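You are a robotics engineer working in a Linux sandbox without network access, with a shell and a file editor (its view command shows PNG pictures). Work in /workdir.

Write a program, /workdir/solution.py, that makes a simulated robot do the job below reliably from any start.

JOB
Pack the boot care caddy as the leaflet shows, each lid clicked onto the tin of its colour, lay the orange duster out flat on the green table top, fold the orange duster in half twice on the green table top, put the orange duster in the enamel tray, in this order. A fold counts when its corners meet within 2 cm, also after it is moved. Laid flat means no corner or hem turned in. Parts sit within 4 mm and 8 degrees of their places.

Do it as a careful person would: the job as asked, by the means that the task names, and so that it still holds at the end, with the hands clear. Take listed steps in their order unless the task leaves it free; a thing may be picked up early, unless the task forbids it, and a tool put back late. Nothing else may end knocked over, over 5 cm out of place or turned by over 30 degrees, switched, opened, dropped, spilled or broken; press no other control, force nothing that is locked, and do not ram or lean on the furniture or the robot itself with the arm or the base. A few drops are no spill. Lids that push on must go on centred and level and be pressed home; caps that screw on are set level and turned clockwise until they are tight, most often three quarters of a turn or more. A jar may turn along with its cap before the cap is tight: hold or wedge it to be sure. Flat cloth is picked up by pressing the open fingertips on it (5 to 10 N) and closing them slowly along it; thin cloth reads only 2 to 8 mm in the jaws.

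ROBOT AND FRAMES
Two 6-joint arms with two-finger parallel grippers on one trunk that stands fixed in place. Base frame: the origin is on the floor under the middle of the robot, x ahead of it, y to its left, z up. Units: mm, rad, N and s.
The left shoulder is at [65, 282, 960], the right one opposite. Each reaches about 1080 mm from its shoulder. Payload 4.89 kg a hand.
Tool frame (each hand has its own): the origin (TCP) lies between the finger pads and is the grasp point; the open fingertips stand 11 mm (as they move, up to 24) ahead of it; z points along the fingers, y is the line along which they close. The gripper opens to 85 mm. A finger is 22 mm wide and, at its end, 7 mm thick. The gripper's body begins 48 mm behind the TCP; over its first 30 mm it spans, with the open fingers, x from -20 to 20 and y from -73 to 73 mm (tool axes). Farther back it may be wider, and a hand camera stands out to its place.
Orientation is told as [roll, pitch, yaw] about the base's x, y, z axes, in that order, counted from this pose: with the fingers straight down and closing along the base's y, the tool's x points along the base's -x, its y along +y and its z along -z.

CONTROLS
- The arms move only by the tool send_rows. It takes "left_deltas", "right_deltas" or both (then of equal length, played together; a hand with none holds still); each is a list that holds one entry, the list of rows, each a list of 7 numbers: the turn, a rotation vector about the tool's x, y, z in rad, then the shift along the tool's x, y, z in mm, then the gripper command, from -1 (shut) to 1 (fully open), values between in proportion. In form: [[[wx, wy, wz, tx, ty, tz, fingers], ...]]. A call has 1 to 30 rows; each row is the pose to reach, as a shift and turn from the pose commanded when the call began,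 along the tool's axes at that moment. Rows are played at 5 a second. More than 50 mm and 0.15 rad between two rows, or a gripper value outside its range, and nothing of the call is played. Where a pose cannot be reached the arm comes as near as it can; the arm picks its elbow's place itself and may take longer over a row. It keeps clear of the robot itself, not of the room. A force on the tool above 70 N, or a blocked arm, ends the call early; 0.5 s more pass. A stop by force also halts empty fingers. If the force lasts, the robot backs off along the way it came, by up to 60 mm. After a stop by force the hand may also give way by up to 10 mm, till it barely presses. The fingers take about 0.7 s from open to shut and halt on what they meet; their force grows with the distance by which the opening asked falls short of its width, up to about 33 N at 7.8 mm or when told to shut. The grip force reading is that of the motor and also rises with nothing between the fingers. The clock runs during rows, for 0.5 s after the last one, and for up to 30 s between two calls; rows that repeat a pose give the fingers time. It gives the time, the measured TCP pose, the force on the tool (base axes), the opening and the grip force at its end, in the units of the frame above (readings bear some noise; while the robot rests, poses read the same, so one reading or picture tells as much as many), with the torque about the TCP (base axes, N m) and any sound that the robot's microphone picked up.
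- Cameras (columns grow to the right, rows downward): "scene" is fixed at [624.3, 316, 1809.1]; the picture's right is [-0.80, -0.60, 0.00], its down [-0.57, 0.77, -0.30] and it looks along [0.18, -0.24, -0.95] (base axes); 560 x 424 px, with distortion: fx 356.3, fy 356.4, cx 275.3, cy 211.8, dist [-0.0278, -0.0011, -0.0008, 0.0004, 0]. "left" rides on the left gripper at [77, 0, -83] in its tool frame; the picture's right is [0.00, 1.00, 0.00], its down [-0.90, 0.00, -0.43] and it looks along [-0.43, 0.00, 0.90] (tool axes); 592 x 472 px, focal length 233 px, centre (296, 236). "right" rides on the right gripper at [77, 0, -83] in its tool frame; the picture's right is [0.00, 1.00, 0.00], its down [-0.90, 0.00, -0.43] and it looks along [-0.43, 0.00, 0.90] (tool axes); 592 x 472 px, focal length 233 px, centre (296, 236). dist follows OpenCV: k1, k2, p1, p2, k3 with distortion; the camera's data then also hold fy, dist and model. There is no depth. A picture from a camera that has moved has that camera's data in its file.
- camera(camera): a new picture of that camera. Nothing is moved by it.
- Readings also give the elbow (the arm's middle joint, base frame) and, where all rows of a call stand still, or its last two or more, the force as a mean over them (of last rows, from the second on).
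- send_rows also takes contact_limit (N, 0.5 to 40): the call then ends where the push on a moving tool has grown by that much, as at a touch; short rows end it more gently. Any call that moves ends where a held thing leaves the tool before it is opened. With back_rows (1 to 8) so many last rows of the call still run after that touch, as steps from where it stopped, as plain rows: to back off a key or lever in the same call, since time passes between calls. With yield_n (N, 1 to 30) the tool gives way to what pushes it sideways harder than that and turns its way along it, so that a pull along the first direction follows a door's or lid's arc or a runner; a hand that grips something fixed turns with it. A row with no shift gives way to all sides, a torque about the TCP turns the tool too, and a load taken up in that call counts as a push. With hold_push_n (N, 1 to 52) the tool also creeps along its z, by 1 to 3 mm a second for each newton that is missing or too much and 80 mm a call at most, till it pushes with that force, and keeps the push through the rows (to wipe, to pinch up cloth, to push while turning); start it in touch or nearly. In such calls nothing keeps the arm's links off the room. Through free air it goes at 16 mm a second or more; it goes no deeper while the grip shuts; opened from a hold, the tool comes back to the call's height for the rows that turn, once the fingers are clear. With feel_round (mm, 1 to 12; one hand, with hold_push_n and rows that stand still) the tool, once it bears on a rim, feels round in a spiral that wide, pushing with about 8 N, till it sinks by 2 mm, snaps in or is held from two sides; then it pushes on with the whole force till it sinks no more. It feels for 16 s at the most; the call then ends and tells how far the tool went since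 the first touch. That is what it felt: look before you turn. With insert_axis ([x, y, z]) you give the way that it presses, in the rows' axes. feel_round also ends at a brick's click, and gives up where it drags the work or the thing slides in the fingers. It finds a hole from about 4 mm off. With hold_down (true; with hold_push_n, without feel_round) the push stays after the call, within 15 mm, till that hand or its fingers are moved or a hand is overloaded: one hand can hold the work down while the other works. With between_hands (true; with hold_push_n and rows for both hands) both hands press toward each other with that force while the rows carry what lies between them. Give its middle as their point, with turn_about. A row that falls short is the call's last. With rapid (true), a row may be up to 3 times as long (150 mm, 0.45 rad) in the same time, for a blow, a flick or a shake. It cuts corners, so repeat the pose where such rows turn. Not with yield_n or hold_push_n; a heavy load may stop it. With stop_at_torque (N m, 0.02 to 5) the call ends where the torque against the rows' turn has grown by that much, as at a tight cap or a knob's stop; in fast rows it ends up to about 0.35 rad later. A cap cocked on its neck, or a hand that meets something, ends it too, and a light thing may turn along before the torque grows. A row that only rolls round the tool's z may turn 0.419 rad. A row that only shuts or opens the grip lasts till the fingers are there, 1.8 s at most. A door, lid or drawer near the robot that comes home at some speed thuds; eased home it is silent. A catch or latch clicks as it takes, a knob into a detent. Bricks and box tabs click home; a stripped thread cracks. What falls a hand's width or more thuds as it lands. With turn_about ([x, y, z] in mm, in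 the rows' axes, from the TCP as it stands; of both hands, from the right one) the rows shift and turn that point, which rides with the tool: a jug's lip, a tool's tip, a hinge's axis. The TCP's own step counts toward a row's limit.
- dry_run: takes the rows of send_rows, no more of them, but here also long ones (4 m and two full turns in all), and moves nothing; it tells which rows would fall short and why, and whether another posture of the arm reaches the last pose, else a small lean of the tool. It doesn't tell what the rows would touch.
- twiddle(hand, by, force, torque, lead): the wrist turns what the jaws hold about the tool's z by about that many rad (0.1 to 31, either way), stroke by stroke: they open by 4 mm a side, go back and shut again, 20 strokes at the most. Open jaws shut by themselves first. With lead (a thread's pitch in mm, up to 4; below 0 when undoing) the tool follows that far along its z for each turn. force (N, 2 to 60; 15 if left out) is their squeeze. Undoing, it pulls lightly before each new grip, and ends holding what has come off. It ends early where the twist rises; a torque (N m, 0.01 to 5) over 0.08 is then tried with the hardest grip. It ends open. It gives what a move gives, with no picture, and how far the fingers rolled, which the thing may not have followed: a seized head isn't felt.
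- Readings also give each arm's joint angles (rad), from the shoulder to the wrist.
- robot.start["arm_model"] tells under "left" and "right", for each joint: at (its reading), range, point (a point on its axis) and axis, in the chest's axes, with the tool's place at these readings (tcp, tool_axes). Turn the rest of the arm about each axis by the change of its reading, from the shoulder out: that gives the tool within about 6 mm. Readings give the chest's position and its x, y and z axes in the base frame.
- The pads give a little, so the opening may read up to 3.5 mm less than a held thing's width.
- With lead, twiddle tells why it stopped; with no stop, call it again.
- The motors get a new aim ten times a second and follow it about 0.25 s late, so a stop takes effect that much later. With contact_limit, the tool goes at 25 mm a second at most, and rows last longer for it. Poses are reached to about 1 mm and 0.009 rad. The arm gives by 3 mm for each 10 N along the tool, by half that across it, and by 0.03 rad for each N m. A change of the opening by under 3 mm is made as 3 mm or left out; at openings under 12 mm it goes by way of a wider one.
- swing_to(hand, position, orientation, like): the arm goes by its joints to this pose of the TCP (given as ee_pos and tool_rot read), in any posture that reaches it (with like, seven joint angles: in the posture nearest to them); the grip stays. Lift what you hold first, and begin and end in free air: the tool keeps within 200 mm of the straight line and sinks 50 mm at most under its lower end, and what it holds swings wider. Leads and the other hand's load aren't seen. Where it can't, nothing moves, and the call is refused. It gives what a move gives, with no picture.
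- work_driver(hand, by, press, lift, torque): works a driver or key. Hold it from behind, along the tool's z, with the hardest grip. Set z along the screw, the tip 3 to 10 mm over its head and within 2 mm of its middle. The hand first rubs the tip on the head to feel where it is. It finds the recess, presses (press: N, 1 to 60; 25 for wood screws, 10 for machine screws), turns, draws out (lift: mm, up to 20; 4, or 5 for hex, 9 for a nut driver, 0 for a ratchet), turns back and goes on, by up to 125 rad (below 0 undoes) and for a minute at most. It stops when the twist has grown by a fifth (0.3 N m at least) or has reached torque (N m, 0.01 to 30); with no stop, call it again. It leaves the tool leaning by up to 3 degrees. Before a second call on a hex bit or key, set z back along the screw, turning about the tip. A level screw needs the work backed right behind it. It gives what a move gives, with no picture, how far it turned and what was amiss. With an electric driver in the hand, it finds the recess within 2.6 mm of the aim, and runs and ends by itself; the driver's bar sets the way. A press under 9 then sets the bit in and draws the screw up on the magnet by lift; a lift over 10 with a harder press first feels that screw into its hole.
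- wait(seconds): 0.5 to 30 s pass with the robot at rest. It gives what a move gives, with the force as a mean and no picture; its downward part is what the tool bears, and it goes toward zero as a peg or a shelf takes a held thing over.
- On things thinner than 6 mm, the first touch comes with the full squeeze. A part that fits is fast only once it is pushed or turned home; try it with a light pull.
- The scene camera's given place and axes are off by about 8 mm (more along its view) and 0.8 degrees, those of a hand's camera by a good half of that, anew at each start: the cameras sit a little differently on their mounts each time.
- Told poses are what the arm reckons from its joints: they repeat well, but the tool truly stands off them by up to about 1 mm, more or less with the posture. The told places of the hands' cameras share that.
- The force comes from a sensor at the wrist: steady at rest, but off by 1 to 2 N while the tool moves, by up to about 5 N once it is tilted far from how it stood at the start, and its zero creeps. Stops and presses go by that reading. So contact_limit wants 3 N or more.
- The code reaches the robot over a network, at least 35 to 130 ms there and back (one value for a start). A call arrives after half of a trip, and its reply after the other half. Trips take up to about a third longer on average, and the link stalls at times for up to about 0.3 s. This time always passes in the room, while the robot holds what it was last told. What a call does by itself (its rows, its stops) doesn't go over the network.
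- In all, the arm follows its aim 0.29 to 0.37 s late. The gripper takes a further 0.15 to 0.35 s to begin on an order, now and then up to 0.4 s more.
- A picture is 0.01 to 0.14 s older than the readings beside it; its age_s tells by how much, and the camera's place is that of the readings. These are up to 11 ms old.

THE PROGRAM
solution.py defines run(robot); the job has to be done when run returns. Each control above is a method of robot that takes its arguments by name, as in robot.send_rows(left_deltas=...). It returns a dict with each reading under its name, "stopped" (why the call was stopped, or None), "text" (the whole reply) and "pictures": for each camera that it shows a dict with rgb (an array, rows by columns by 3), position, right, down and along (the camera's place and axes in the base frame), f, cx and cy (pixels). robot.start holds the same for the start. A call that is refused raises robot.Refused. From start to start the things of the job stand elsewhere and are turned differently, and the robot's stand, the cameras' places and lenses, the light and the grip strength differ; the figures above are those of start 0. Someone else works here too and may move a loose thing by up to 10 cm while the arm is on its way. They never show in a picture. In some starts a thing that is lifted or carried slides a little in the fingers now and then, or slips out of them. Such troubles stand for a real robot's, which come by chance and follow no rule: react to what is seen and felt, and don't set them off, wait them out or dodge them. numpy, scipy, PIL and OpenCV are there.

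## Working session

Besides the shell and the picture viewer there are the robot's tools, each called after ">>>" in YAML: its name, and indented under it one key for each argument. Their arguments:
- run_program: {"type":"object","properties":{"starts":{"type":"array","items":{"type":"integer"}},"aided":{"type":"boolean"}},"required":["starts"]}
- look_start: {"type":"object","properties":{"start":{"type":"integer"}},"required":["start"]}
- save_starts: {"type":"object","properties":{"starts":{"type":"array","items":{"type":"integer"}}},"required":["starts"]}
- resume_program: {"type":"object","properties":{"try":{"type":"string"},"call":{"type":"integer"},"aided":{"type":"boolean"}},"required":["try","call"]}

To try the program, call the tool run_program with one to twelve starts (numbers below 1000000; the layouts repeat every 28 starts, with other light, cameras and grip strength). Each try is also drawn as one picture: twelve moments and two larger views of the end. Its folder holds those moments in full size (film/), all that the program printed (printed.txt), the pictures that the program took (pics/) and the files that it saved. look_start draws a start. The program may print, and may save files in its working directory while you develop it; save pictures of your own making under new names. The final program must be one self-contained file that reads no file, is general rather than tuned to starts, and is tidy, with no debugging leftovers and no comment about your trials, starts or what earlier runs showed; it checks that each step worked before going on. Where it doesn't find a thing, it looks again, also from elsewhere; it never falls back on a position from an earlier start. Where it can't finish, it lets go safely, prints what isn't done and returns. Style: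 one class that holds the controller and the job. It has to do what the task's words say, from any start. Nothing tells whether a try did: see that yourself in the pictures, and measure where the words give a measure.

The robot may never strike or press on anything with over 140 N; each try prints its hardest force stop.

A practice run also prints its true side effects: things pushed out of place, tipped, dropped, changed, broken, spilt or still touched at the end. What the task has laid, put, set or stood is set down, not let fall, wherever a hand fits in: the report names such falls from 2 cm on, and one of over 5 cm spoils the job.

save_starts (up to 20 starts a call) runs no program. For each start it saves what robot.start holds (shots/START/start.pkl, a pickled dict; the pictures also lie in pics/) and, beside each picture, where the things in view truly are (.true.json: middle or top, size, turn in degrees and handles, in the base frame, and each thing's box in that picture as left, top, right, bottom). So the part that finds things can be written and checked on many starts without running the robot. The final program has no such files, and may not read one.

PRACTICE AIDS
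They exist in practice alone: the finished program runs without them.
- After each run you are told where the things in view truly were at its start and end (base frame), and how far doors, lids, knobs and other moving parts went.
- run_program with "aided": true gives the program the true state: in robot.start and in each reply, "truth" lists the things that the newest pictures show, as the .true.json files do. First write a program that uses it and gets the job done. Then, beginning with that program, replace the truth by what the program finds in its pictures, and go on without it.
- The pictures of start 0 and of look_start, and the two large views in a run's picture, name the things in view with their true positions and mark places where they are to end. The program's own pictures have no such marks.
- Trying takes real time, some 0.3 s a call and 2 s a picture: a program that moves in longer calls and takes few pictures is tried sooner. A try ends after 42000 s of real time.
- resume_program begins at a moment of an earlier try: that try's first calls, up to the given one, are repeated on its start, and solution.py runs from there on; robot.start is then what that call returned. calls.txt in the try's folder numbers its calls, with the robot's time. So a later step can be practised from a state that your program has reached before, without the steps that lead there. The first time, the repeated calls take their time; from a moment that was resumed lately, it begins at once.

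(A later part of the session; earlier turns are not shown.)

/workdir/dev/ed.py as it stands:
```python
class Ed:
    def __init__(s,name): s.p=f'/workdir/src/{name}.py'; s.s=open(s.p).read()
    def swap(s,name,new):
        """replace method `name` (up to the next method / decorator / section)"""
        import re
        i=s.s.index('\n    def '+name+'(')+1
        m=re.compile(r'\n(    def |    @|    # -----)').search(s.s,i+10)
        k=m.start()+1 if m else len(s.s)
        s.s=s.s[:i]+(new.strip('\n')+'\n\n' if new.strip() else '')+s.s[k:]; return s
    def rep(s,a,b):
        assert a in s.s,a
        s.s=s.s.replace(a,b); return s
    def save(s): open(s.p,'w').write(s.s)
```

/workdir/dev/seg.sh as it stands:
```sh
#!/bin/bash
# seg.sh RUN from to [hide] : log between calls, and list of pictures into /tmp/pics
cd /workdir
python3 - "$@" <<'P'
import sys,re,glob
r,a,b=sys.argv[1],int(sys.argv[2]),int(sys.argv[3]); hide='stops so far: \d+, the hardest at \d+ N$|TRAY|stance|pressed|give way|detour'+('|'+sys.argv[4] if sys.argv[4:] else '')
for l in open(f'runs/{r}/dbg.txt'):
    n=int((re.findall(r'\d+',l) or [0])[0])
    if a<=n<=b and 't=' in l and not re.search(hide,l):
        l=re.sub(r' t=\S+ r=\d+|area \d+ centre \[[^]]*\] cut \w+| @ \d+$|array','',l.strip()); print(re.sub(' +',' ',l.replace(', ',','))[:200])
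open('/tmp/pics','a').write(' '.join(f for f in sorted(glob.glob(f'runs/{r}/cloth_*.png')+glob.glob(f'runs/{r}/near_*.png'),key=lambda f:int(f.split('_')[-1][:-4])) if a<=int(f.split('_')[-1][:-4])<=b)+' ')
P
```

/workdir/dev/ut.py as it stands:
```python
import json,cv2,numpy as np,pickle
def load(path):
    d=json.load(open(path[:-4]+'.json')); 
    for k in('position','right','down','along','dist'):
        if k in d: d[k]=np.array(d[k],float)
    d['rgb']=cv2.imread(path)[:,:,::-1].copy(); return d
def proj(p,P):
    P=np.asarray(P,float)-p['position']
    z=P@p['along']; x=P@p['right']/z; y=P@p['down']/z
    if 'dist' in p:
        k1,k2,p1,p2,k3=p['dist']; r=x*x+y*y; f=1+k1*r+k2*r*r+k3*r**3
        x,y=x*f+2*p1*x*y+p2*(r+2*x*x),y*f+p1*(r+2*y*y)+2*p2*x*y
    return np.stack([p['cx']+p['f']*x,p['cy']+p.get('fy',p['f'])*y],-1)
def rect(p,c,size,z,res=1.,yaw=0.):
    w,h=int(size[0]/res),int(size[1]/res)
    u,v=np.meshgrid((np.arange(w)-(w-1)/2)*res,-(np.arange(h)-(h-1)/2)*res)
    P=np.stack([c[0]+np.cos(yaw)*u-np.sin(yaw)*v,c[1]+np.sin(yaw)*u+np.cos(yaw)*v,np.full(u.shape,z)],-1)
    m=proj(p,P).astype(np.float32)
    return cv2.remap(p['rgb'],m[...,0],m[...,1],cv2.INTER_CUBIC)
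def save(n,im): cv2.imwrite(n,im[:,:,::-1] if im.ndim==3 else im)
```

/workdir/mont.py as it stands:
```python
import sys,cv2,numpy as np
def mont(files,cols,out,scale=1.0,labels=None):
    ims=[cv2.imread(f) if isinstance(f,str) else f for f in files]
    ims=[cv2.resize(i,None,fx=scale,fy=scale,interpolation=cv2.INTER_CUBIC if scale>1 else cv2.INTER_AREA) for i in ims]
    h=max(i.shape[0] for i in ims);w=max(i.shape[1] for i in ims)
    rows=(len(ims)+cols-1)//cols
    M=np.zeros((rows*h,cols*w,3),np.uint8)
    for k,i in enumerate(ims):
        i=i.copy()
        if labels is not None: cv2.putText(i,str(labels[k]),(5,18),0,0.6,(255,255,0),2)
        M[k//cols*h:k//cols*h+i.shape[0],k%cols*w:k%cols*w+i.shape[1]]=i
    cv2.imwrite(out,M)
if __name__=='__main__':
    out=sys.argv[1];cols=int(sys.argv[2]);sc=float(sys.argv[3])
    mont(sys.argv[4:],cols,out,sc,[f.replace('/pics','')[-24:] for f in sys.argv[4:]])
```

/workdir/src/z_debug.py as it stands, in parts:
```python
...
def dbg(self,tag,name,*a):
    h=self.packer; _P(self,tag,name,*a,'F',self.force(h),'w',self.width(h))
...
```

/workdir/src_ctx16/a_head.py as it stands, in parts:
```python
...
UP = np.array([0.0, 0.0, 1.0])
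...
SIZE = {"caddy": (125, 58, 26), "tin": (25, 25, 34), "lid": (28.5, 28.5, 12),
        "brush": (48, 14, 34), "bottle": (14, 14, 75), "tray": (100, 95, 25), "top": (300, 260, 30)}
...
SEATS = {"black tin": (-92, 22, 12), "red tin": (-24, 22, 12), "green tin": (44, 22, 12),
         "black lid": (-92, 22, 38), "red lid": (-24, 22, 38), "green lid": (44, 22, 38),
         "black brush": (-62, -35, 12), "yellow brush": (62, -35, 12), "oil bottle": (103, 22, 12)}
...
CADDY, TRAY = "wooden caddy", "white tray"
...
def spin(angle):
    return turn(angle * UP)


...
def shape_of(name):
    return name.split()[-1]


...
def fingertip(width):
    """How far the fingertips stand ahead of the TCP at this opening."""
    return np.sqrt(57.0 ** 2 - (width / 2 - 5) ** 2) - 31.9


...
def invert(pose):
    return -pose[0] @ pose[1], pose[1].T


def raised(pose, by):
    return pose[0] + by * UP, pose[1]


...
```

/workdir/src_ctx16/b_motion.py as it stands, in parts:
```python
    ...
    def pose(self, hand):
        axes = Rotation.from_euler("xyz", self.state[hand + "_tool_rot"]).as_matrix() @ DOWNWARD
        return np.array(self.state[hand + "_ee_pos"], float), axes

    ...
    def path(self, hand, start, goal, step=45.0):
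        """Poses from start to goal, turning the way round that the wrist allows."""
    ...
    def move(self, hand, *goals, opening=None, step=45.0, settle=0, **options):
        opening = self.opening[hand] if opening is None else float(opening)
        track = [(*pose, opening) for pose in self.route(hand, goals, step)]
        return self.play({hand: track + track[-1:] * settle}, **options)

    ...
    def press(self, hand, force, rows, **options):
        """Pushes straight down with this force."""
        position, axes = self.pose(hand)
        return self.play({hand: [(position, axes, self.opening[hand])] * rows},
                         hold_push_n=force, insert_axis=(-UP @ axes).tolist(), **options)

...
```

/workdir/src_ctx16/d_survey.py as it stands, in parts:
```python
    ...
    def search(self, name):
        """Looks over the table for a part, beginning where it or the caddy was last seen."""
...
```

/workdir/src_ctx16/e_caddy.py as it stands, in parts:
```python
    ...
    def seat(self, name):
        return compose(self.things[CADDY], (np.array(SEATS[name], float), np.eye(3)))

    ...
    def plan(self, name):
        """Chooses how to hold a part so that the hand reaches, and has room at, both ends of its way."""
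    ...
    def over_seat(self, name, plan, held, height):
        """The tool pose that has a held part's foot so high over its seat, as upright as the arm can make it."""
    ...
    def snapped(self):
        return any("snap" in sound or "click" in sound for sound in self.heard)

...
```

```bash
cd /workdir; cat > dev/t74.py <<'E'
import glob,re,pickle,sys,numpy as np
sys.path.insert(0,'dev')
from off import SEATS,spin,CADDY,SIZE,shape_of
np.set_printoptions(precision=1,suppress=True,linewidth=200)
S={}
for d in sorted(x for a in sys.argv[1:] for x in glob.glob(f'runs/{a}*/log.pkl')):
    try: L=pickle.load(open(d,'rb'))
    except Exception: continue
    e=L[-1]
    if len(e['packed'])<9: continue
    T=e['truth']
    if CADDY not in T: continue
    for n in SEATS:
        if n not in T: continue
        c=[x['truth'][CADDY] for x in L if x['call']<=T[n]['call']]
        if not c: continue
        c=c[-1]; q=(np.array(T[n]['centre'])-c['centre'])@spin(np.radians(c['yaw']))-SEATS[n]+(0,0,13-SIZE[shape_of(n)][2]/2)
        S.setdefault(n,[]).append(q)
        if np.linalg.norm(q)>3 or T[n]['tilt']>5: print(d[5:-8],n,q,T[n]['tilt'])
for k,v in S.items(): print(k,len(v),np.median(v,0),np.std(v,0))
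E
python3 dev/t74.py 068 071 078 087 094; grep -h "on lid" runs/09*/dbg.txt | sed 's/.*\[\(.*\)\] F.*/\1/' | awk '{print $3}' | sort -n | awk '{a[NR]=$1} END{print a[1],a[int(NR*.1)],a[int(NR/2)],a[int(NR*.9)],a[NR]}'; grep "black brush" runs/087_start395/dbg.txt | cut -c1-210
```

```text
068_start225 black brush [ 1.8 -2.6  0. ] 0
068_start229 yellow brush [2.4 2.6 0. ] 0
068_start243 yellow brush [ 2.9 -1.3  0. ] 0
071_start272 black brush [-1.1  2.9  0. ] 0
087_start374 yellow brush [ 3.1 -0.1  0. ] 0
087_start395 black brush [3.6 1.  0. ] 0
094_start419 black brush [-4.  0.  7.] 9
black tin 53 [0.  0.4 0. ] [0.5 0.9 0. ]
red tin 53 [-0.1  0.   0. ] [0.6 0.7 0. ]
green tin 53 [-0.   0.2  0. ] [0.6 0.7 0. ]
black lid 53 [ 0.   0.4 -1. ] [0.5 0.9 0. ]
red lid 53 [-0.1  0.  -1. ] [0.6 0.7 0. ]
green lid 53 [-0.   0.2 -1. ] [0.6 0.7 0.1]
black brush 53 [0.  0.2 0. ] [1.6 1.2 1. ]
yellow brush 53 [0.9 0.  0. ] [1.2 1.1 0. ]
oil bottle 53 [ 0.  -0.  -0.5] [0.7 0.8 0. ]
-1.8 -1.7 -0.7 -0.2 0.2
110 t=183 r=205 TOOK black brush pitch 0 hold [ 0.   0.  43.4] room 36.9 2.2 roll -7.5 w 28.1 err [-0.5  2.3  0. ] yaw 0.1 tilt 0.0/0 @110
112 t=189 r=211  inhand black brush e 0.76 s 0.71 d [ 0.3 -0.  -0. ] 0.0 | e 0.07 s 1.00 d [-4.5  0.3  3.9] 1.4 | exp err [-1.  -4.3 -0.8] yaw 0.4 tilt 7.4/7 @112
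115 t=194 r=216 touch black brush [-0.2 -0.2  1.2] F [ 0.7 -0.1  1.5] w 28.1
119 t=200 r=221  SITS black brush e 0.30 s 0.98 shown 1.00 col 1.00 d [0.2 3.  0. ] err [ 0.6 -4.2  0. ] yaw 0.3 tilt 0.0/0 @119
```

```bash
cd /workdir; cat > dev/t75.py <<'E'
import glob,re,pickle,sys,numpy as np
np.set_printoptions(precision=1,suppress=True,linewidth=200)
for d in sorted(x for a in sys.argv[1:] for x in glob.glob(f'runs/{a}*/log.pkl')):
    try: L=pickle.load(open(d,'rb'))
    except Exception: continue
    prev={}
    for e in L:
        for n,t in e['truth'].items():
            if not re.search('caddy|leaflet|enamel',n) or 'centre' not in t: continue
            q=np.array([*t['centre'][:2],t['yaw']])
            if n in prev and abs(q-prev[n][0]).max()>3: print(d[5:-8],n,prev[n][1],t['call'],prev[n][0],q-prev[n][0])
            prev[n]=q,t['call']
E
python3 dev/t75.py 078 087 094; grep -hE "bench|pushed left" runs/094_start418/dbg.txt runs/094_start403/dbg.txt | cut -c1-150;  grep -h " bench " runs/094*/dbg.txt | awk '{printf "%s ", $NF}'
```

```text
078_start280 leaflet 147 163 [1165.  236.  -98.] [  19. -621.    8.]
078_start280 leaflet 163 182 [1184. -385.  -90.] [-19. 621.  -8.]
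078_start280 leaflet 334 372 [1165.  236.  -98.] [  19. -621.    8.]
078_start282 leaflet 150 166 [1179.  214.  -89.] [   5. -649.   -1.]
078_start282 leaflet 177 199 [1184. -435.  -90.] [ -5. 649.   1.]
078_start282 leaflet 340 378 [1179.  214.  -89.] [   5. -649.   -1.]
078_start284 wooden caddy 160 165 [917. 132.  87.] [28.  2.  3.]
078_start284 leaflet 165 172 [1137.  209.  -97.] [  47. -644.    7.]
078_start284 leaflet 186 205 [1184. -435.  -90.] [-47. 644.  -7.]
078_start287 wooden caddy 174 179 [920. 197. -87.] [37. -3. -3.]
078_start287 leaflet 183 186 [1133.   72. -100.] [  51. -507.   10.]
078_start287 leaflet 186 205 [1184. -435.  -90.] [-51. 507. -10.]
078_start287 leaflet 519 555 [1133.   72. -100.] [  51. -507.   10.]
078_start289 wooden caddy 45 55 [968. 296. -71.] [ 4. -1.  1.]
078_start289 leaflet 151 167 [1184.  205.  -90.] [   0. -640.    0.]
078_start289 leaflet 178 199 [1184. -435.  -90.] [  0. 640.   0.]
078_start289 leaflet 324 362 [1184.  205.  -90.] [   0. -640.    0.]
078_start293 leaflet 147 163 [1163.  261.  -87.] [  21. -646.   -3.]
078_start293 leaflet 185 205 [1184. -385.  -90.] [-21. 646.   3.]
078_start293 leaflet 362 400 [1163.  261.  -87.] [  21. -646.   -3.]
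078_start296 leaflet 73 79 [495. 684.   0.] [640.   0.   0.]
078_start296 leaflet 79 81 [1135.  684.    0.] [-640.    0.    0.]
078_start296 leaflet 91 97 [495. 684.   0.] [640.   0.   0.]
078_start296 leaflet 97 99 [1135.  684.    0.] [-640.    0.    0.]
078_start296 leaflet 109 115 [495. 684.   0.] [640.   0.   0.]
078_start296 leaflet 115 117 [1135.  684.    0.] [-640.    0.    0.]
078_start299 leaflet 158 174 [1169.  232.  -90.] [  15. -617.    0.]
078_start299 leaflet 174 186 [1184. -385.  -90.] [-15. 617.   0.]
078_start301 leaflet 147 163 [1184.  205.  -90.] [   0. -640.    0.]
078_start301 leaflet 174 196 [1184. -435.  -90.] [  0. 640.   0.]
078_start301 leaflet 364 403 [1184.  205.  -90.] [   0. -640.    0.]
078_start303 wooden caddy 174 179 [939. 180. -89.] [36.  0. -1.]
078_start303 leaflet 183 186 [1132.   94.  -94.] [  52. -529.    4.]
078_start303 leaflet 186 205 [1184. -435.  -90.] [-52. 529.  -4.]
078_start303 leaflet 380 415 [1132.   94.  -94.] [  52. -529.    4.]
078_start306 leaflet 150 156 [445. 734.   0.] [640.   0.   0.]
078_start306 wooden caddy 160 165 [ 448.  510. -149.] [ -5.  46. -17.]
078_start306 leaflet 156 165 [1085.  734.    0.] [-640.    3.    1.]
078_start306 leaflet 165 171 [445. 737.   1.] [640.  -3.  -1.]
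078_start306 leaflet 183 197 [1085.  734.    0.] [-640.    3.    1.]
078_start306 leaflet 266 332 [445. 737.   1.] [640.  -3.  -1.]
078_start306 leaflet 332 346 [1085.  734.    0.] [-640.    3.    1.]
078_start306 leaflet 532 592 [445. 737.   1.] [640.  -3.  -1.]
078_start306 leaflet 592 605 [1085.  734.    0.] [-640.    3.    1.]
087_start364 leaflet 157 173 [1165.  236.  -98.] [  19. -621.    8.]
087_start364 leaflet 173 192 [1184. -385.  -90.] [-19. 621.  -8.]
087_start364 leaflet 321 355 [1165.  236.  -98.] [  19. -621.    8.]
087_start368 leaflet 161 165 [1137.  209.  -97.] [  47. -644.    7.]
087_start368 leaflet 165 167 [1184. -435.  -90.] [-47. 644.  -7.]
087_start368 leaflet 179 181 [1137.  209.  -97.] [  47. -644.    7.]
087_start368 leaflet 181 185 [1184. -435.  -90.] [-47. 644.  -7.]
087_start368 wooden caddy 230 235 [917. 132.  87.] [38.  3.  3.]
087_start368 leaflet 235 242 [1137.  209.  -97.] [  47. -644.    7.]
087_start368 leaflet 256 275 [1184. -435.  -90.] [-47. 644.  -7.]
087_start368 leaflet 448 480 [1137.  209.  -97.] [  47. -644.    7.]
087_start371 leaflet 175 183 [1133.   72. -100.] [  51. -507.   10.]
087_start371 wooden caddy 188 193 [920. 197. -87.] [39. -1. -3.]
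087_start371 leaflet 183 193 [1184. -435.  -90.] [-51. 507. -10.]
087_start371 leaflet 197 200 [1133.   72. -100.] [  51. -507.   10.]
087_start371 leaflet 200 219 [1184. -435.  -90.] [-51. 507. -10.]
087_start371 leaflet 361 393 [1133.   72. -100.] [  51. -507.   10.]
087_start374 leaflet 147 163 [1174.  137.  -87.] [  10. -572.   -3.]
087_start374 leaflet 174 196 [1184. -435.  -90.] [-10. 572.   3.]
087_start374 leaflet 347 382 [1174.  137.  -87.] [  10. -572.   -3.]
087_start377 leaflet 147 163 [1163.  261.  -87.] [  21. -646.   -3.]
087_start377 leaflet 174 195 [1184. -385.  -90.] [-21. 646.   3.]
087_start377 leaflet 346 380 [1163.  261.  -87.] [  21. -646.   -3.]
087_start380 leaflet 148 156 [495. 684.   0.] [640.   0.   0.]
087_start380 leaflet 156 175 [1135.  684.    0.] [-640.    0.    0.]
087_start383 leaflet 147 163 [1169.  232.  -90.] [  15. -617.    0.]
087_start383 leaflet 163 175 [1184. -385.  -90.] [-15. 617.   0.]
087_start386 wooden caddy 160 165 [951. 248.  69.] [40.  1. 14.]
087_start386 leaflet 165 172 [1169.  188.  -90.] [  15. -623.    0.]
087_start386 leaflet 183 205 [1184. -435.  -90.] [-15. 623.   0.]
087_start390 wooden caddy 156 161 [ 447.  510. -149.] [ -4.  44. -16.]
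087_start390 leaflet 161 167 [445. 737.   1.] [640.  -3.  -1.]
087_start390 leaflet 179 185 [1085.  734.    0.] [-640.    3.    1.]
087_start390 leaflet 388 402 [445. 737.   1.] [640.  -3.  -1.]
087_start390 leaflet 402 408 [1085.  734.    0.] [-640.    3.    1.]
087_start390 leaflet 408 420 [445. 737.   1.] [640.  -3.  -1.]
087_start390 leaflet 420 434 [1085.  734.    0.] [-640.    3.    1.]
087_start393 leaflet 147 163 [1184.  205.  -90.] [   0. -640.    0.]
087_start393 leaflet 174 196 [1184. -435.  -90.] [  0. 640.   0.]
087_start393 leaflet 374 409 [1184.  205.  -90.] [   0. -640.    0.]
087_start395 wooden caddy 160 165 [937. 190.  76.] [37.  6. 13.]
087_start395 leaflet 165 172 [1167.  188.  -88.] [  17. -623.   -2.]
087_start395 leaflet 172 184 [1184. -435.  -90.] [-17. 623.   2.]
087_start398 wooden caddy 164 169 [952. 167.  83.] [38.  4.  7.]
087_start398 leaflet 169 176 [1145.  184.  -90.] [  39. -619.    0.]
087_start398 leaflet 176 195 [1184. -435.  -90.] [-39. 619.   0.]
094_start400 leaflet 151 167 [1164.  226.  -95.] [  20. -611.    5.]
094_start400 leaflet 178 200 [1184. -385.  -90.] [-20. 611.  -5.]
094_start400 leaflet 355 390 [1164.  226.  -95.] [  20. -611.    5.]
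094_start401 leaflet 150 166 [1184.  205.  -90.] [   0. -640.    0.]
094_start401 leaflet 177 214 [1184. -435.  -90.] [  0. 640.   0.]
094_start401 leaflet 471 505 [1184.  205.  -90.] [   0. -640.    0.]
094_start403 wooden caddy 160 165 [918. 186. -92.] [39.  0.  2.]
094_start403 leaflet 165 172 [1142.  166.  -89.] [  42. -601.   -1.]
094_start403 leaflet 172 191 [1184. -435.  -90.] [-42. 601.   1.]
094_start403 leaflet 331 363 [1142.  166.  -89.] [  42. -601.   -1.]
094_start405 leaflet 49 53 [1163.  261.  -87.] [  21. -646.   -3.]
094_start405 leaflet 53 57 [1184. -385.  -90.] [-21. 646.   3.]
094_start405 leaflet 67 71 [1163.  261.  -87.] [  21. -646.   -3.]
094_start405 leaflet 71 75 [1184. -385.  -90.] [-21. 646.   3.]
094_start405 leaflet 103 107 [1163.  261.  -87.] [  21. -646.   -3.]
094_start405 leaflet 107 109 [1184. -385.  -90.] [-21. 646.   3.]
094_start405 leaflet 119 123 [1163.  261.  -87.] [  21. -646.   -3.]
094_start405 leaflet 123 127 [1184. -385.  -90.] [-21. 646.   3.]
094_start405 leaflet 288 304 [1163.  261.  -87.] [  21. -646.   -3.]
094_start405 leaflet 320 332 [1184. -385.  -90.] [-21. 646.   3.]
094_start405 leaflet 620 654 [1163.  261.  -87.] [  21. -646.   -3.]
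094_start407 leaflet 175 191 [1174.  133.  -90.] [  10. -568.    0.]
094_start407 leaflet 202 223 [1184. -435.  -90.] [-10. 568.   0.]
094_start407 leaflet 378 412 [1174.  133.  -90.] [  10. -568.    0.]
094_start408 leaflet 147 155 [495. 684.   0.] [640.   0.   0.]
094_start408 leaflet 155 174 [1135.  684.    0.] [-640.    0.    0.]
094_start408 leaflet 454 487 [495. 684.   0.] [640.   0.   0.]
094_start410 leaflet 154 170 [1184.  205.  -90.] [   0. -640.    0.]
094_start410 leaflet 184 203 [1184. -435.  -90.] [  0. 640.   0.]
094_start410 leaflet 421 455 [1184.  205.  -90.] [   0. -640.    0.]
094_start412 leaflet 161 177 [1172.  196.  -93.] [  12. -631.    3.]
094_start412 leaflet 184 202 [1184. -435.  -90.] [-12. 631.  -3.]
094_start412 leaflet 426 460 [1172.  196.  -93.] [  12. -631.    3.]
094_start414 leaflet 2 4 [1169.  188.  -90.] [  15. -623.    0.]
094_start414 leaflet 6 7 [1184. -435.  -90.] [-15. 623.   0.]
094_start414 leaflet 14 16 [1169.  188.  -90.] [  15. -623.    0.]
094_start414 leaflet 16 18 [1184. -435.  -90.] [-15. 623.   0.]
094_start414 leaflet 39 41 [1169.  188.  -90.] [  15. -623.    0.]
094_start414 leaflet 41 45 [1184. -435.  -90.] [-15. 623.   0.]
094_start414 leaflet 57 59 [1169.  188.  -90.] [  15. -623.    0.]
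094_start414 leaflet 59 63 [1184. -435.  -90.] [-15. 623.   0.]
094_start414 leaflet 75 77 [1169.  188.  -90.] [  15. -623.    0.]
094_start414 leaflet 77 81 [1184. -435.  -90.] [-15. 623.   0.]
094_start414 leaflet 93 95 [1169.  188.  -90.] [  15. -623.    0.]
094_start414 leaflet 95 99 [1184. -435.  -90.] [-15. 623.   0.]
094_start414 leaflet 111 113 [1169.  188.  -90.] [  15. -623.    0.]
094_start414 leaflet 113 117 [1184. -435.  -90.] [-15. 623.   0.]
094_start414 leaflet 129 131 [1169.  188.  -90.] [  15. -623.    0.]
094_start414 leaflet 131 135 [1184. -435.  -90.] [-15. 623.   0.]
094_start414 leaflet 147 149 [1169.  188.  -90.] [  15. -623.    0.]
094_start414 leaflet 149 153 [1184. -435.  -90.] [-15. 623.   0.]
094_start414 leaflet 195 197 [1169.  188.  -90.] [  15. -623.    0.]
094_start416 leaflet 148 164 [1186.  197.  -90.] [  -2. -632.    0.]
094_start416 leaflet 178 197 [1184. -435.  -90.] [  2. 632.   0.]
094_start416 leaflet 345 390 [1186.  197.  -90.] [  -2. -632.    0.]
094_start418 wooden caddy 156 161 [ 449.  511. -149.] [ -6.  45. -15.]
094_start418 leaflet 150 161 [445. 734.   0.] [0. 6. 1.]
094_start418 leaflet 161 167 [445. 740.   1.] [640.  -6.  -1.]
094_start418 leaflet 179 193 [1085.  734.    0.] [-640.    6.    1.]
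094_start418 leaflet 414 447 [445. 740.   1.] [640.  -6.  -1.]
094_start419 leaflet 184 200 [1160.   94.  -92.] [  24. -579.    2.]
094_start419 leaflet 211 232 [1184. -485.  -90.] [-24. 579.  -2.]
094_start419 leaflet 385 416 [1160.   94.  -92.] [  24. -579.    2.]
156 t=242 r=252 bench [627.7 140.8] 80.90583154671651 10.051268463434079
165 t=262 r=268 bench [531.6 140.1] 47.16484989267946 29.338389813182904
160 t=274 r=272 bench [589.3 -70.1] 130.9062306485071 -22.735413407893247
169 t=292 r=286 bench [590.5  -8.4] 47.565002307310834 0.704137067054944
19.391582523481233 33.71574358542887 -22.735413407893247 0.704137067054944 15.053497130677215 27.743617933163478 30.012481638678764 32.87632827445219 30.421832822313746 34.302210396445616 10.051268463434079 29.338389813182904 22.515506723395788 
```

```bash
cd /workdir; cat > /tmp/e.py <<'E'
import sys; sys.path.insert(0,'/workdir/dev')
from ed import Ed
Ed('f_cloth').rep('depth = min(40 - 16 * abs(axes[:, 0] @ back),','depth = min(40 - 70 * (axes[:, 0] @ back) ** 2,').save()
e=Ed('e_caddy')
e.swap('click','''
    def touch_top(self, name, plan):
        """Sets the shut fingertips on a part in its seat; gives the pose at which they would meet it if it were home."""
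        hand, axes = self.packer, self.over_seat(name, plan, invert(plan.hold), 0)[1]
        lowest = fingertip(0) * axes[:, 2] - 9 * np.clip(10 * axes[2, 0], -1, 1) * axes[:, 0]
        top = self.seat(name)[0] + (SIZE[shape_of(name)][2] + 6 * abs(axes[2, 1])) * UP - lowest, axes
        self.move(hand, raised(top, 25), opening=0, settle=3)
        self.move(hand, raised(top, -3), contact_limit=5)
        self.dbg('on top', name, self.pose(hand)[0] - top[0])  #DBG
        return top

    def lies_low(self, name, plan):
        """Feels whether a part lies at the bottom of its seat."""
        top = self.touch_top(name, plan)
        low = self.pose(self.packer)[0][2] < top[0][2] + 2.5
        self.move(self.packer, raised(top, 50))
        return low

    def click(self, name, plan):
        """Presses a lid home on its tin with the shut fingertips."""
        top = self.touch_top(name, plan)
        for _ in range(2):
            if not self.snapped():
                self.press(self.packer, 52, 8)
                self.dbg('pressed', name, self.pose(self.packer)[0] - top[0])  #DBG
        self.move(self.packer, raised(top, 50))
        return self.snapped()
''')
e.rep('''                felt = self.click(name, plan) or self.click(name, plan)
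''','''                felt = self.click(name, plan) or self.click(name, plan)
            if felt and shape_of(name) == "brush":
                felt = self.lies_low(name, plan)
''').save()
E
python3 /tmp/e.py; dev/sum.sh 094 | grep -v '^$' | cut -c1-520; rm -f /tmp/pics; dev/seg.sh 094_start416 335 400 "glided" 2>/dev/null | cut -c1-150; python3 mont.py v/a.png 3 1 $(tr ' ' '\n' < /tmp/pics | tail -3)
```

```text
094_start400 [167:D0 0.3] p0.0/3.1 p2.3/2.3 p2.0/0.0 p2.0/2.7 SPREAD [222:D0 0.91] turn_over(3) c0.0/8.6 !corners were not caught<smooth,turn_over,raise_hem,clasp> [246:D0 0.9] [256:D0 0.97] turn_over(0) c2.0/2.0 [283:D0 0.9] [293:D1 1.0 min289 top9] c2.0/1.6 [324:D2 0.52 [4, 10]] [334:D2 0.51 [2, 9]] c2.7/2.7 [365:D3 0.26 max9] c3.9 [397:D4 0.26 max7] 
094_start401 [166:D0 0.28] p0.0/8.0 p0.0/7.6x2 p3.2/7.6 p2.8/0.0 p2.8/2.0 SPREAD [237:D0 0.46] wipe(8) wipe(0) [257:D0 0.49] wipe(94) wipe(8) [278:D0 0.56] p5.2 p2.8/3.2 p2.8/2.4 SPREAD [320:D0 0.43] wipe(-21) wipe(-2) [341:D0 0.51] wipe(-158) wipe(-87) wipe(0) [372:D0 0.59] turn_over(4) c1.6/1.6 [399:D0 0.9] [409:D1 0.98 min291 top7] c2.0/1.6 [440:D2 0.5 [4, 10]] [450:D2 0.51 [3, 10]] c2.8/2.4 [481:D3 0.26 max14] c4.0 [511:D4 0.27 max18] 
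094_start403 [172:D0 0.25] p0.0/4.9 p1.6/4.9 p1.6/2.3 SPREAD [219:D0 0.76] turn_over(-82) turn_over(-3) slip@246 c2.0/2.0 [256:D0 0.9] [266:D1 0.98 min290 top8] c2.0/2.0 [297:D2 0.51 [2, 3]] [307:D2 0.5 [2, 3]] c2.9/2.9 [338:D3 0.27 max9] c4.3 [369:D4 0.27 max5] 
094_start405 slip@29 slip@238 [304:D0 0.28] p0.0/1.3 !duster was not caught<finish_duster,flatten,take_hem,lift_heap> [320:D0 0.28] p0.0/2.3 p3.2/2.3 p3.2/2.0 p7.2/1.3 slip@368 !not in the fingers<take_hem,hang,carry,check_grip> [377:D0 0.28] p8.5/40.0 p4.3/2.0 p4.0/1.6 p2.9/2.0 p2.3/2.0 SPREAD [446:D0 0.45] wipe(-84) wipe(-10) [467:D0 0.79] [477:D0 0.8] turn_over(-89) turn_over(0) c1.6/0.0 !corners were not caught<smooth,turn_over,raise_hem,clasp> [511:D0 0.84] [521:D0 0.88] turn_over(2) c2.0/1.6 [548:D0 0.9] [558
094_start407 slip@15 slip@29 [191:D0 0.28] p0.0/3.2 p3.6/3.2 p2.8/2.8 SPREAD [238:D0 0.45] wipe(-47) wipe(1) [259:D0 0.55] turn_over(-172) turn_over(-84) turn_over(-1) c2.0/1.6 [306:D0 0.9] [316:D1 1.0 min292 top6] c1.6/1.6 [347:D2 0.51 [3, 6]] [357:D2 0.51 [2, 4]] c2.8/2.8 [388:D3 0.26 max11] c4.4 [418:D4 0.27 max7] 
094_start408 [155:D0 0.25] p5.2/0.0 p5.2/3.1 p6.6/3.1 p6.3/3.1 p1.8/2.8 slip@224 !not in the fingers<spread,hang,carry,check_grip> [234:D0 0.23] p2.4/40.2 p2.4/2.8 p2.1/2.8 SPREAD [274:D0 0.63] wipe(-75) wipe(-4) [297:D0 0.85] turn_over(1) c1.8/1.8 [324:D0 0.9] turn_over(-2) c0.0/0.0 !corners were not caught<smooth,turn_over,raise_hem,clasp> [348:D0 0.79] turn_over(-1) c0.0/0.0 !corners were not caught<smooth,turn_over,raise_hem,clasp> [372:D0 0.7] wipe(-2) [392:D1 0.99 min281 top10] c1.8/1.8 [423:D2 0.51 [2, 3]] [
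094_start410 [170:D0 0.24] p0.0/3.0 p4.1/2.2x2 p3.3/2.2 p3.3/1.9 p0.0/1.9 p9.6/1.9 SPREAD [268:D0 0.6] [278:D0 0.64] turn_over(88) turn_over(2) c10.0/0.0 !corners were not caught<smooth,turn_over,raise_hem,clasp> [312:D0 0.59] [322:D0 0.67] turn_over(5) c1.9/1.9 [349:D0 0.89] [359:D1 1.0 min289 top10] c1.9/1.9 [390:D2 0.52 [4, 4]] [400:D2 0.51 [3, 4]] c3.0/3.0 [431:D3 0.27 max8] c4.4 [461:D4 0.26 max11] 
094_start412 [177:D0 0.28] p3.2 p2.0/3.2 p2.0/0.0 p2.0/2.4 SPREAD [225:D0 0.4] p1.2 !duster was not caught<finish_duster,flatten,take_hem,lift_heap> [237:D0 0.41] wipe(72) wipe(4) [257:D0 0.45] wipe(90) wipe(9) [277:D0 0.51] p2.0/0.0 p2.0/1.6x2 SPREAD [317:D0 0.67] turn_over(-91) turn_over(-2) c1.6/1.6 [354:D0 0.88] [364:D1 0.98 min289 top10] c1.6/2.0 [395:D2 0.49 [2, 3]] [405:D2 0.52 [2, 3]] c2.8/2.4 [436:D3 0.26 max7] c4.0 [467:D4 0.25 max10] 
094_start414  
094_start416 [164:D0 0.28] p0.0/4.7 p2.5/2.2 p2.5/0.0 p2.5/2.9 [225:D0 0.77] wipe(40) wipe(2) [246:D0 0.81] turn_over(0) c2.2/2.2 [273:D0 0.9] [283:D1 1.0 min284 top12] c2.2/2.2 [314:D2 0.53 [7, 22]] [324:D2 0.52 [6, 22]] c2.5/2.9 [365:D3 0.26 max24] c4.0 [396:D4 0.27 max26] 
094_start418 [167:D0 0.26] p5.2 p3.2/3.6 p2.8/3.6 p2.4/2.4 SPREAD [222:D0 0.51] wipe(20) [235:D0 0.7] [247:D0 0.74] [259:D0 0.74] [269:D0 0.75] turn_over(-78) turn_over(-2) c1.6/0.0 !corners were not caught<smooth,turn_over,raise_hem,clasp> [305:D0 0.65] [315:D0 0.79] turn_over(11) c1.6/1.6 [342:D0 0.9] [352:D1 0.99 min289 top11] c1.6/2.0 [383:D2 0.52 [6, 8]] [393:D2 0.52 [7, 8]] c2.8/2.8 [424:D3 0.27 max23] c4.4/0.0 [454:D4 0.26 max15] 
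094_start419 slip@120 slip@148 [200:D0 0.29] p0.0/8.7 p4.3/8.4 [239:D0 0.73] turn_over(47) turn_over(2) c2.0/0.0 !corners were not caught<smooth,turn_over,raise_hem,clasp> [273:D0 0.7] [283:D0 0.8] turn_over(0) slip@300 c2.0/2.0 [310:D0 0.9] [320:D1 1.0 min286 top10] c1.7/2.0 [351:D2 0.51 [5, 5]] dodge [361:D2 0.5 [5, 5]] c2.3/2.9 [392:D3 0.27 max12] c4.3 [422:D4 0.27 max10] 
343 clasped left tip [585.8 63.7 741.3] F [-0.2 -0.3 1.1] w 2.5 | right tip [586.2 -55.9 742.5] F [ 0.9 -4.5 3.8] w 2.9 |
347 CLOTH open 0.33 top 823.0 [[719,-68,816],[716,-68,821],[624,-80,741],[616,-60,750]]
348 CLOTH open 0.33 top 823.0 [[719,-68,816],[716,-68,821],[624,-80,741],[616,-60,750]]
348 shifts [([ 42. ,-14.4]),([65.7,-3.4])]
355 CLOTH open 0.27 top 762.0 [[615,-75,742],[614,-73,744],[620,-80,741],[605,-60,741]]
355 present 155.74844324077083 [16.7 -4.9] -11.499999999999996
365 CLOTH open 0.26 top 759.0 [[617,-67,742],[616,-66,744],[620,-73,741],[610,-51,741]]
365 frame 0.3 155 157 area 25.8 fill 0.955 [103. 84. 94. 84.] 303
365 ROUND done 3 open 0.26 top 19.0 pairs [ 2. 7. 9. 16. 17. 24.]
368 present 153.79184154435177 [-50.9 -0.2] -0.49999999999999434
378 CLOTH open 0.26 top 760.0 [[569,-65,733],[567,-64,735],[574,-72,731],[563,-48,729]]
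378 present 153.79184154435177 [ 0. -2.6] -0.9999999999999887
379 clasp {'right': ([583. ,-57.1])} {'right': 1.25} 44
388 clasped right tip [583.2 -58.2 742.5] F [ 0.4 -2.6 6.7] w 4.0 |
388 stow [44.8 36.2] 0.15169767329424388
396 CLOTH open 0.27 top 765.0 [[650,-379,747],[652,-378,749],[650,-388,745],[645,-362,746]]
396 frame -9.2 163 168 area 28.5 fill 0.936 [110. 87. 94. 91.] -10
396 ROUND done 4 open 0.27 top 25.0 pairs [ 3. 9. 11. 18. 18. 26.]
```

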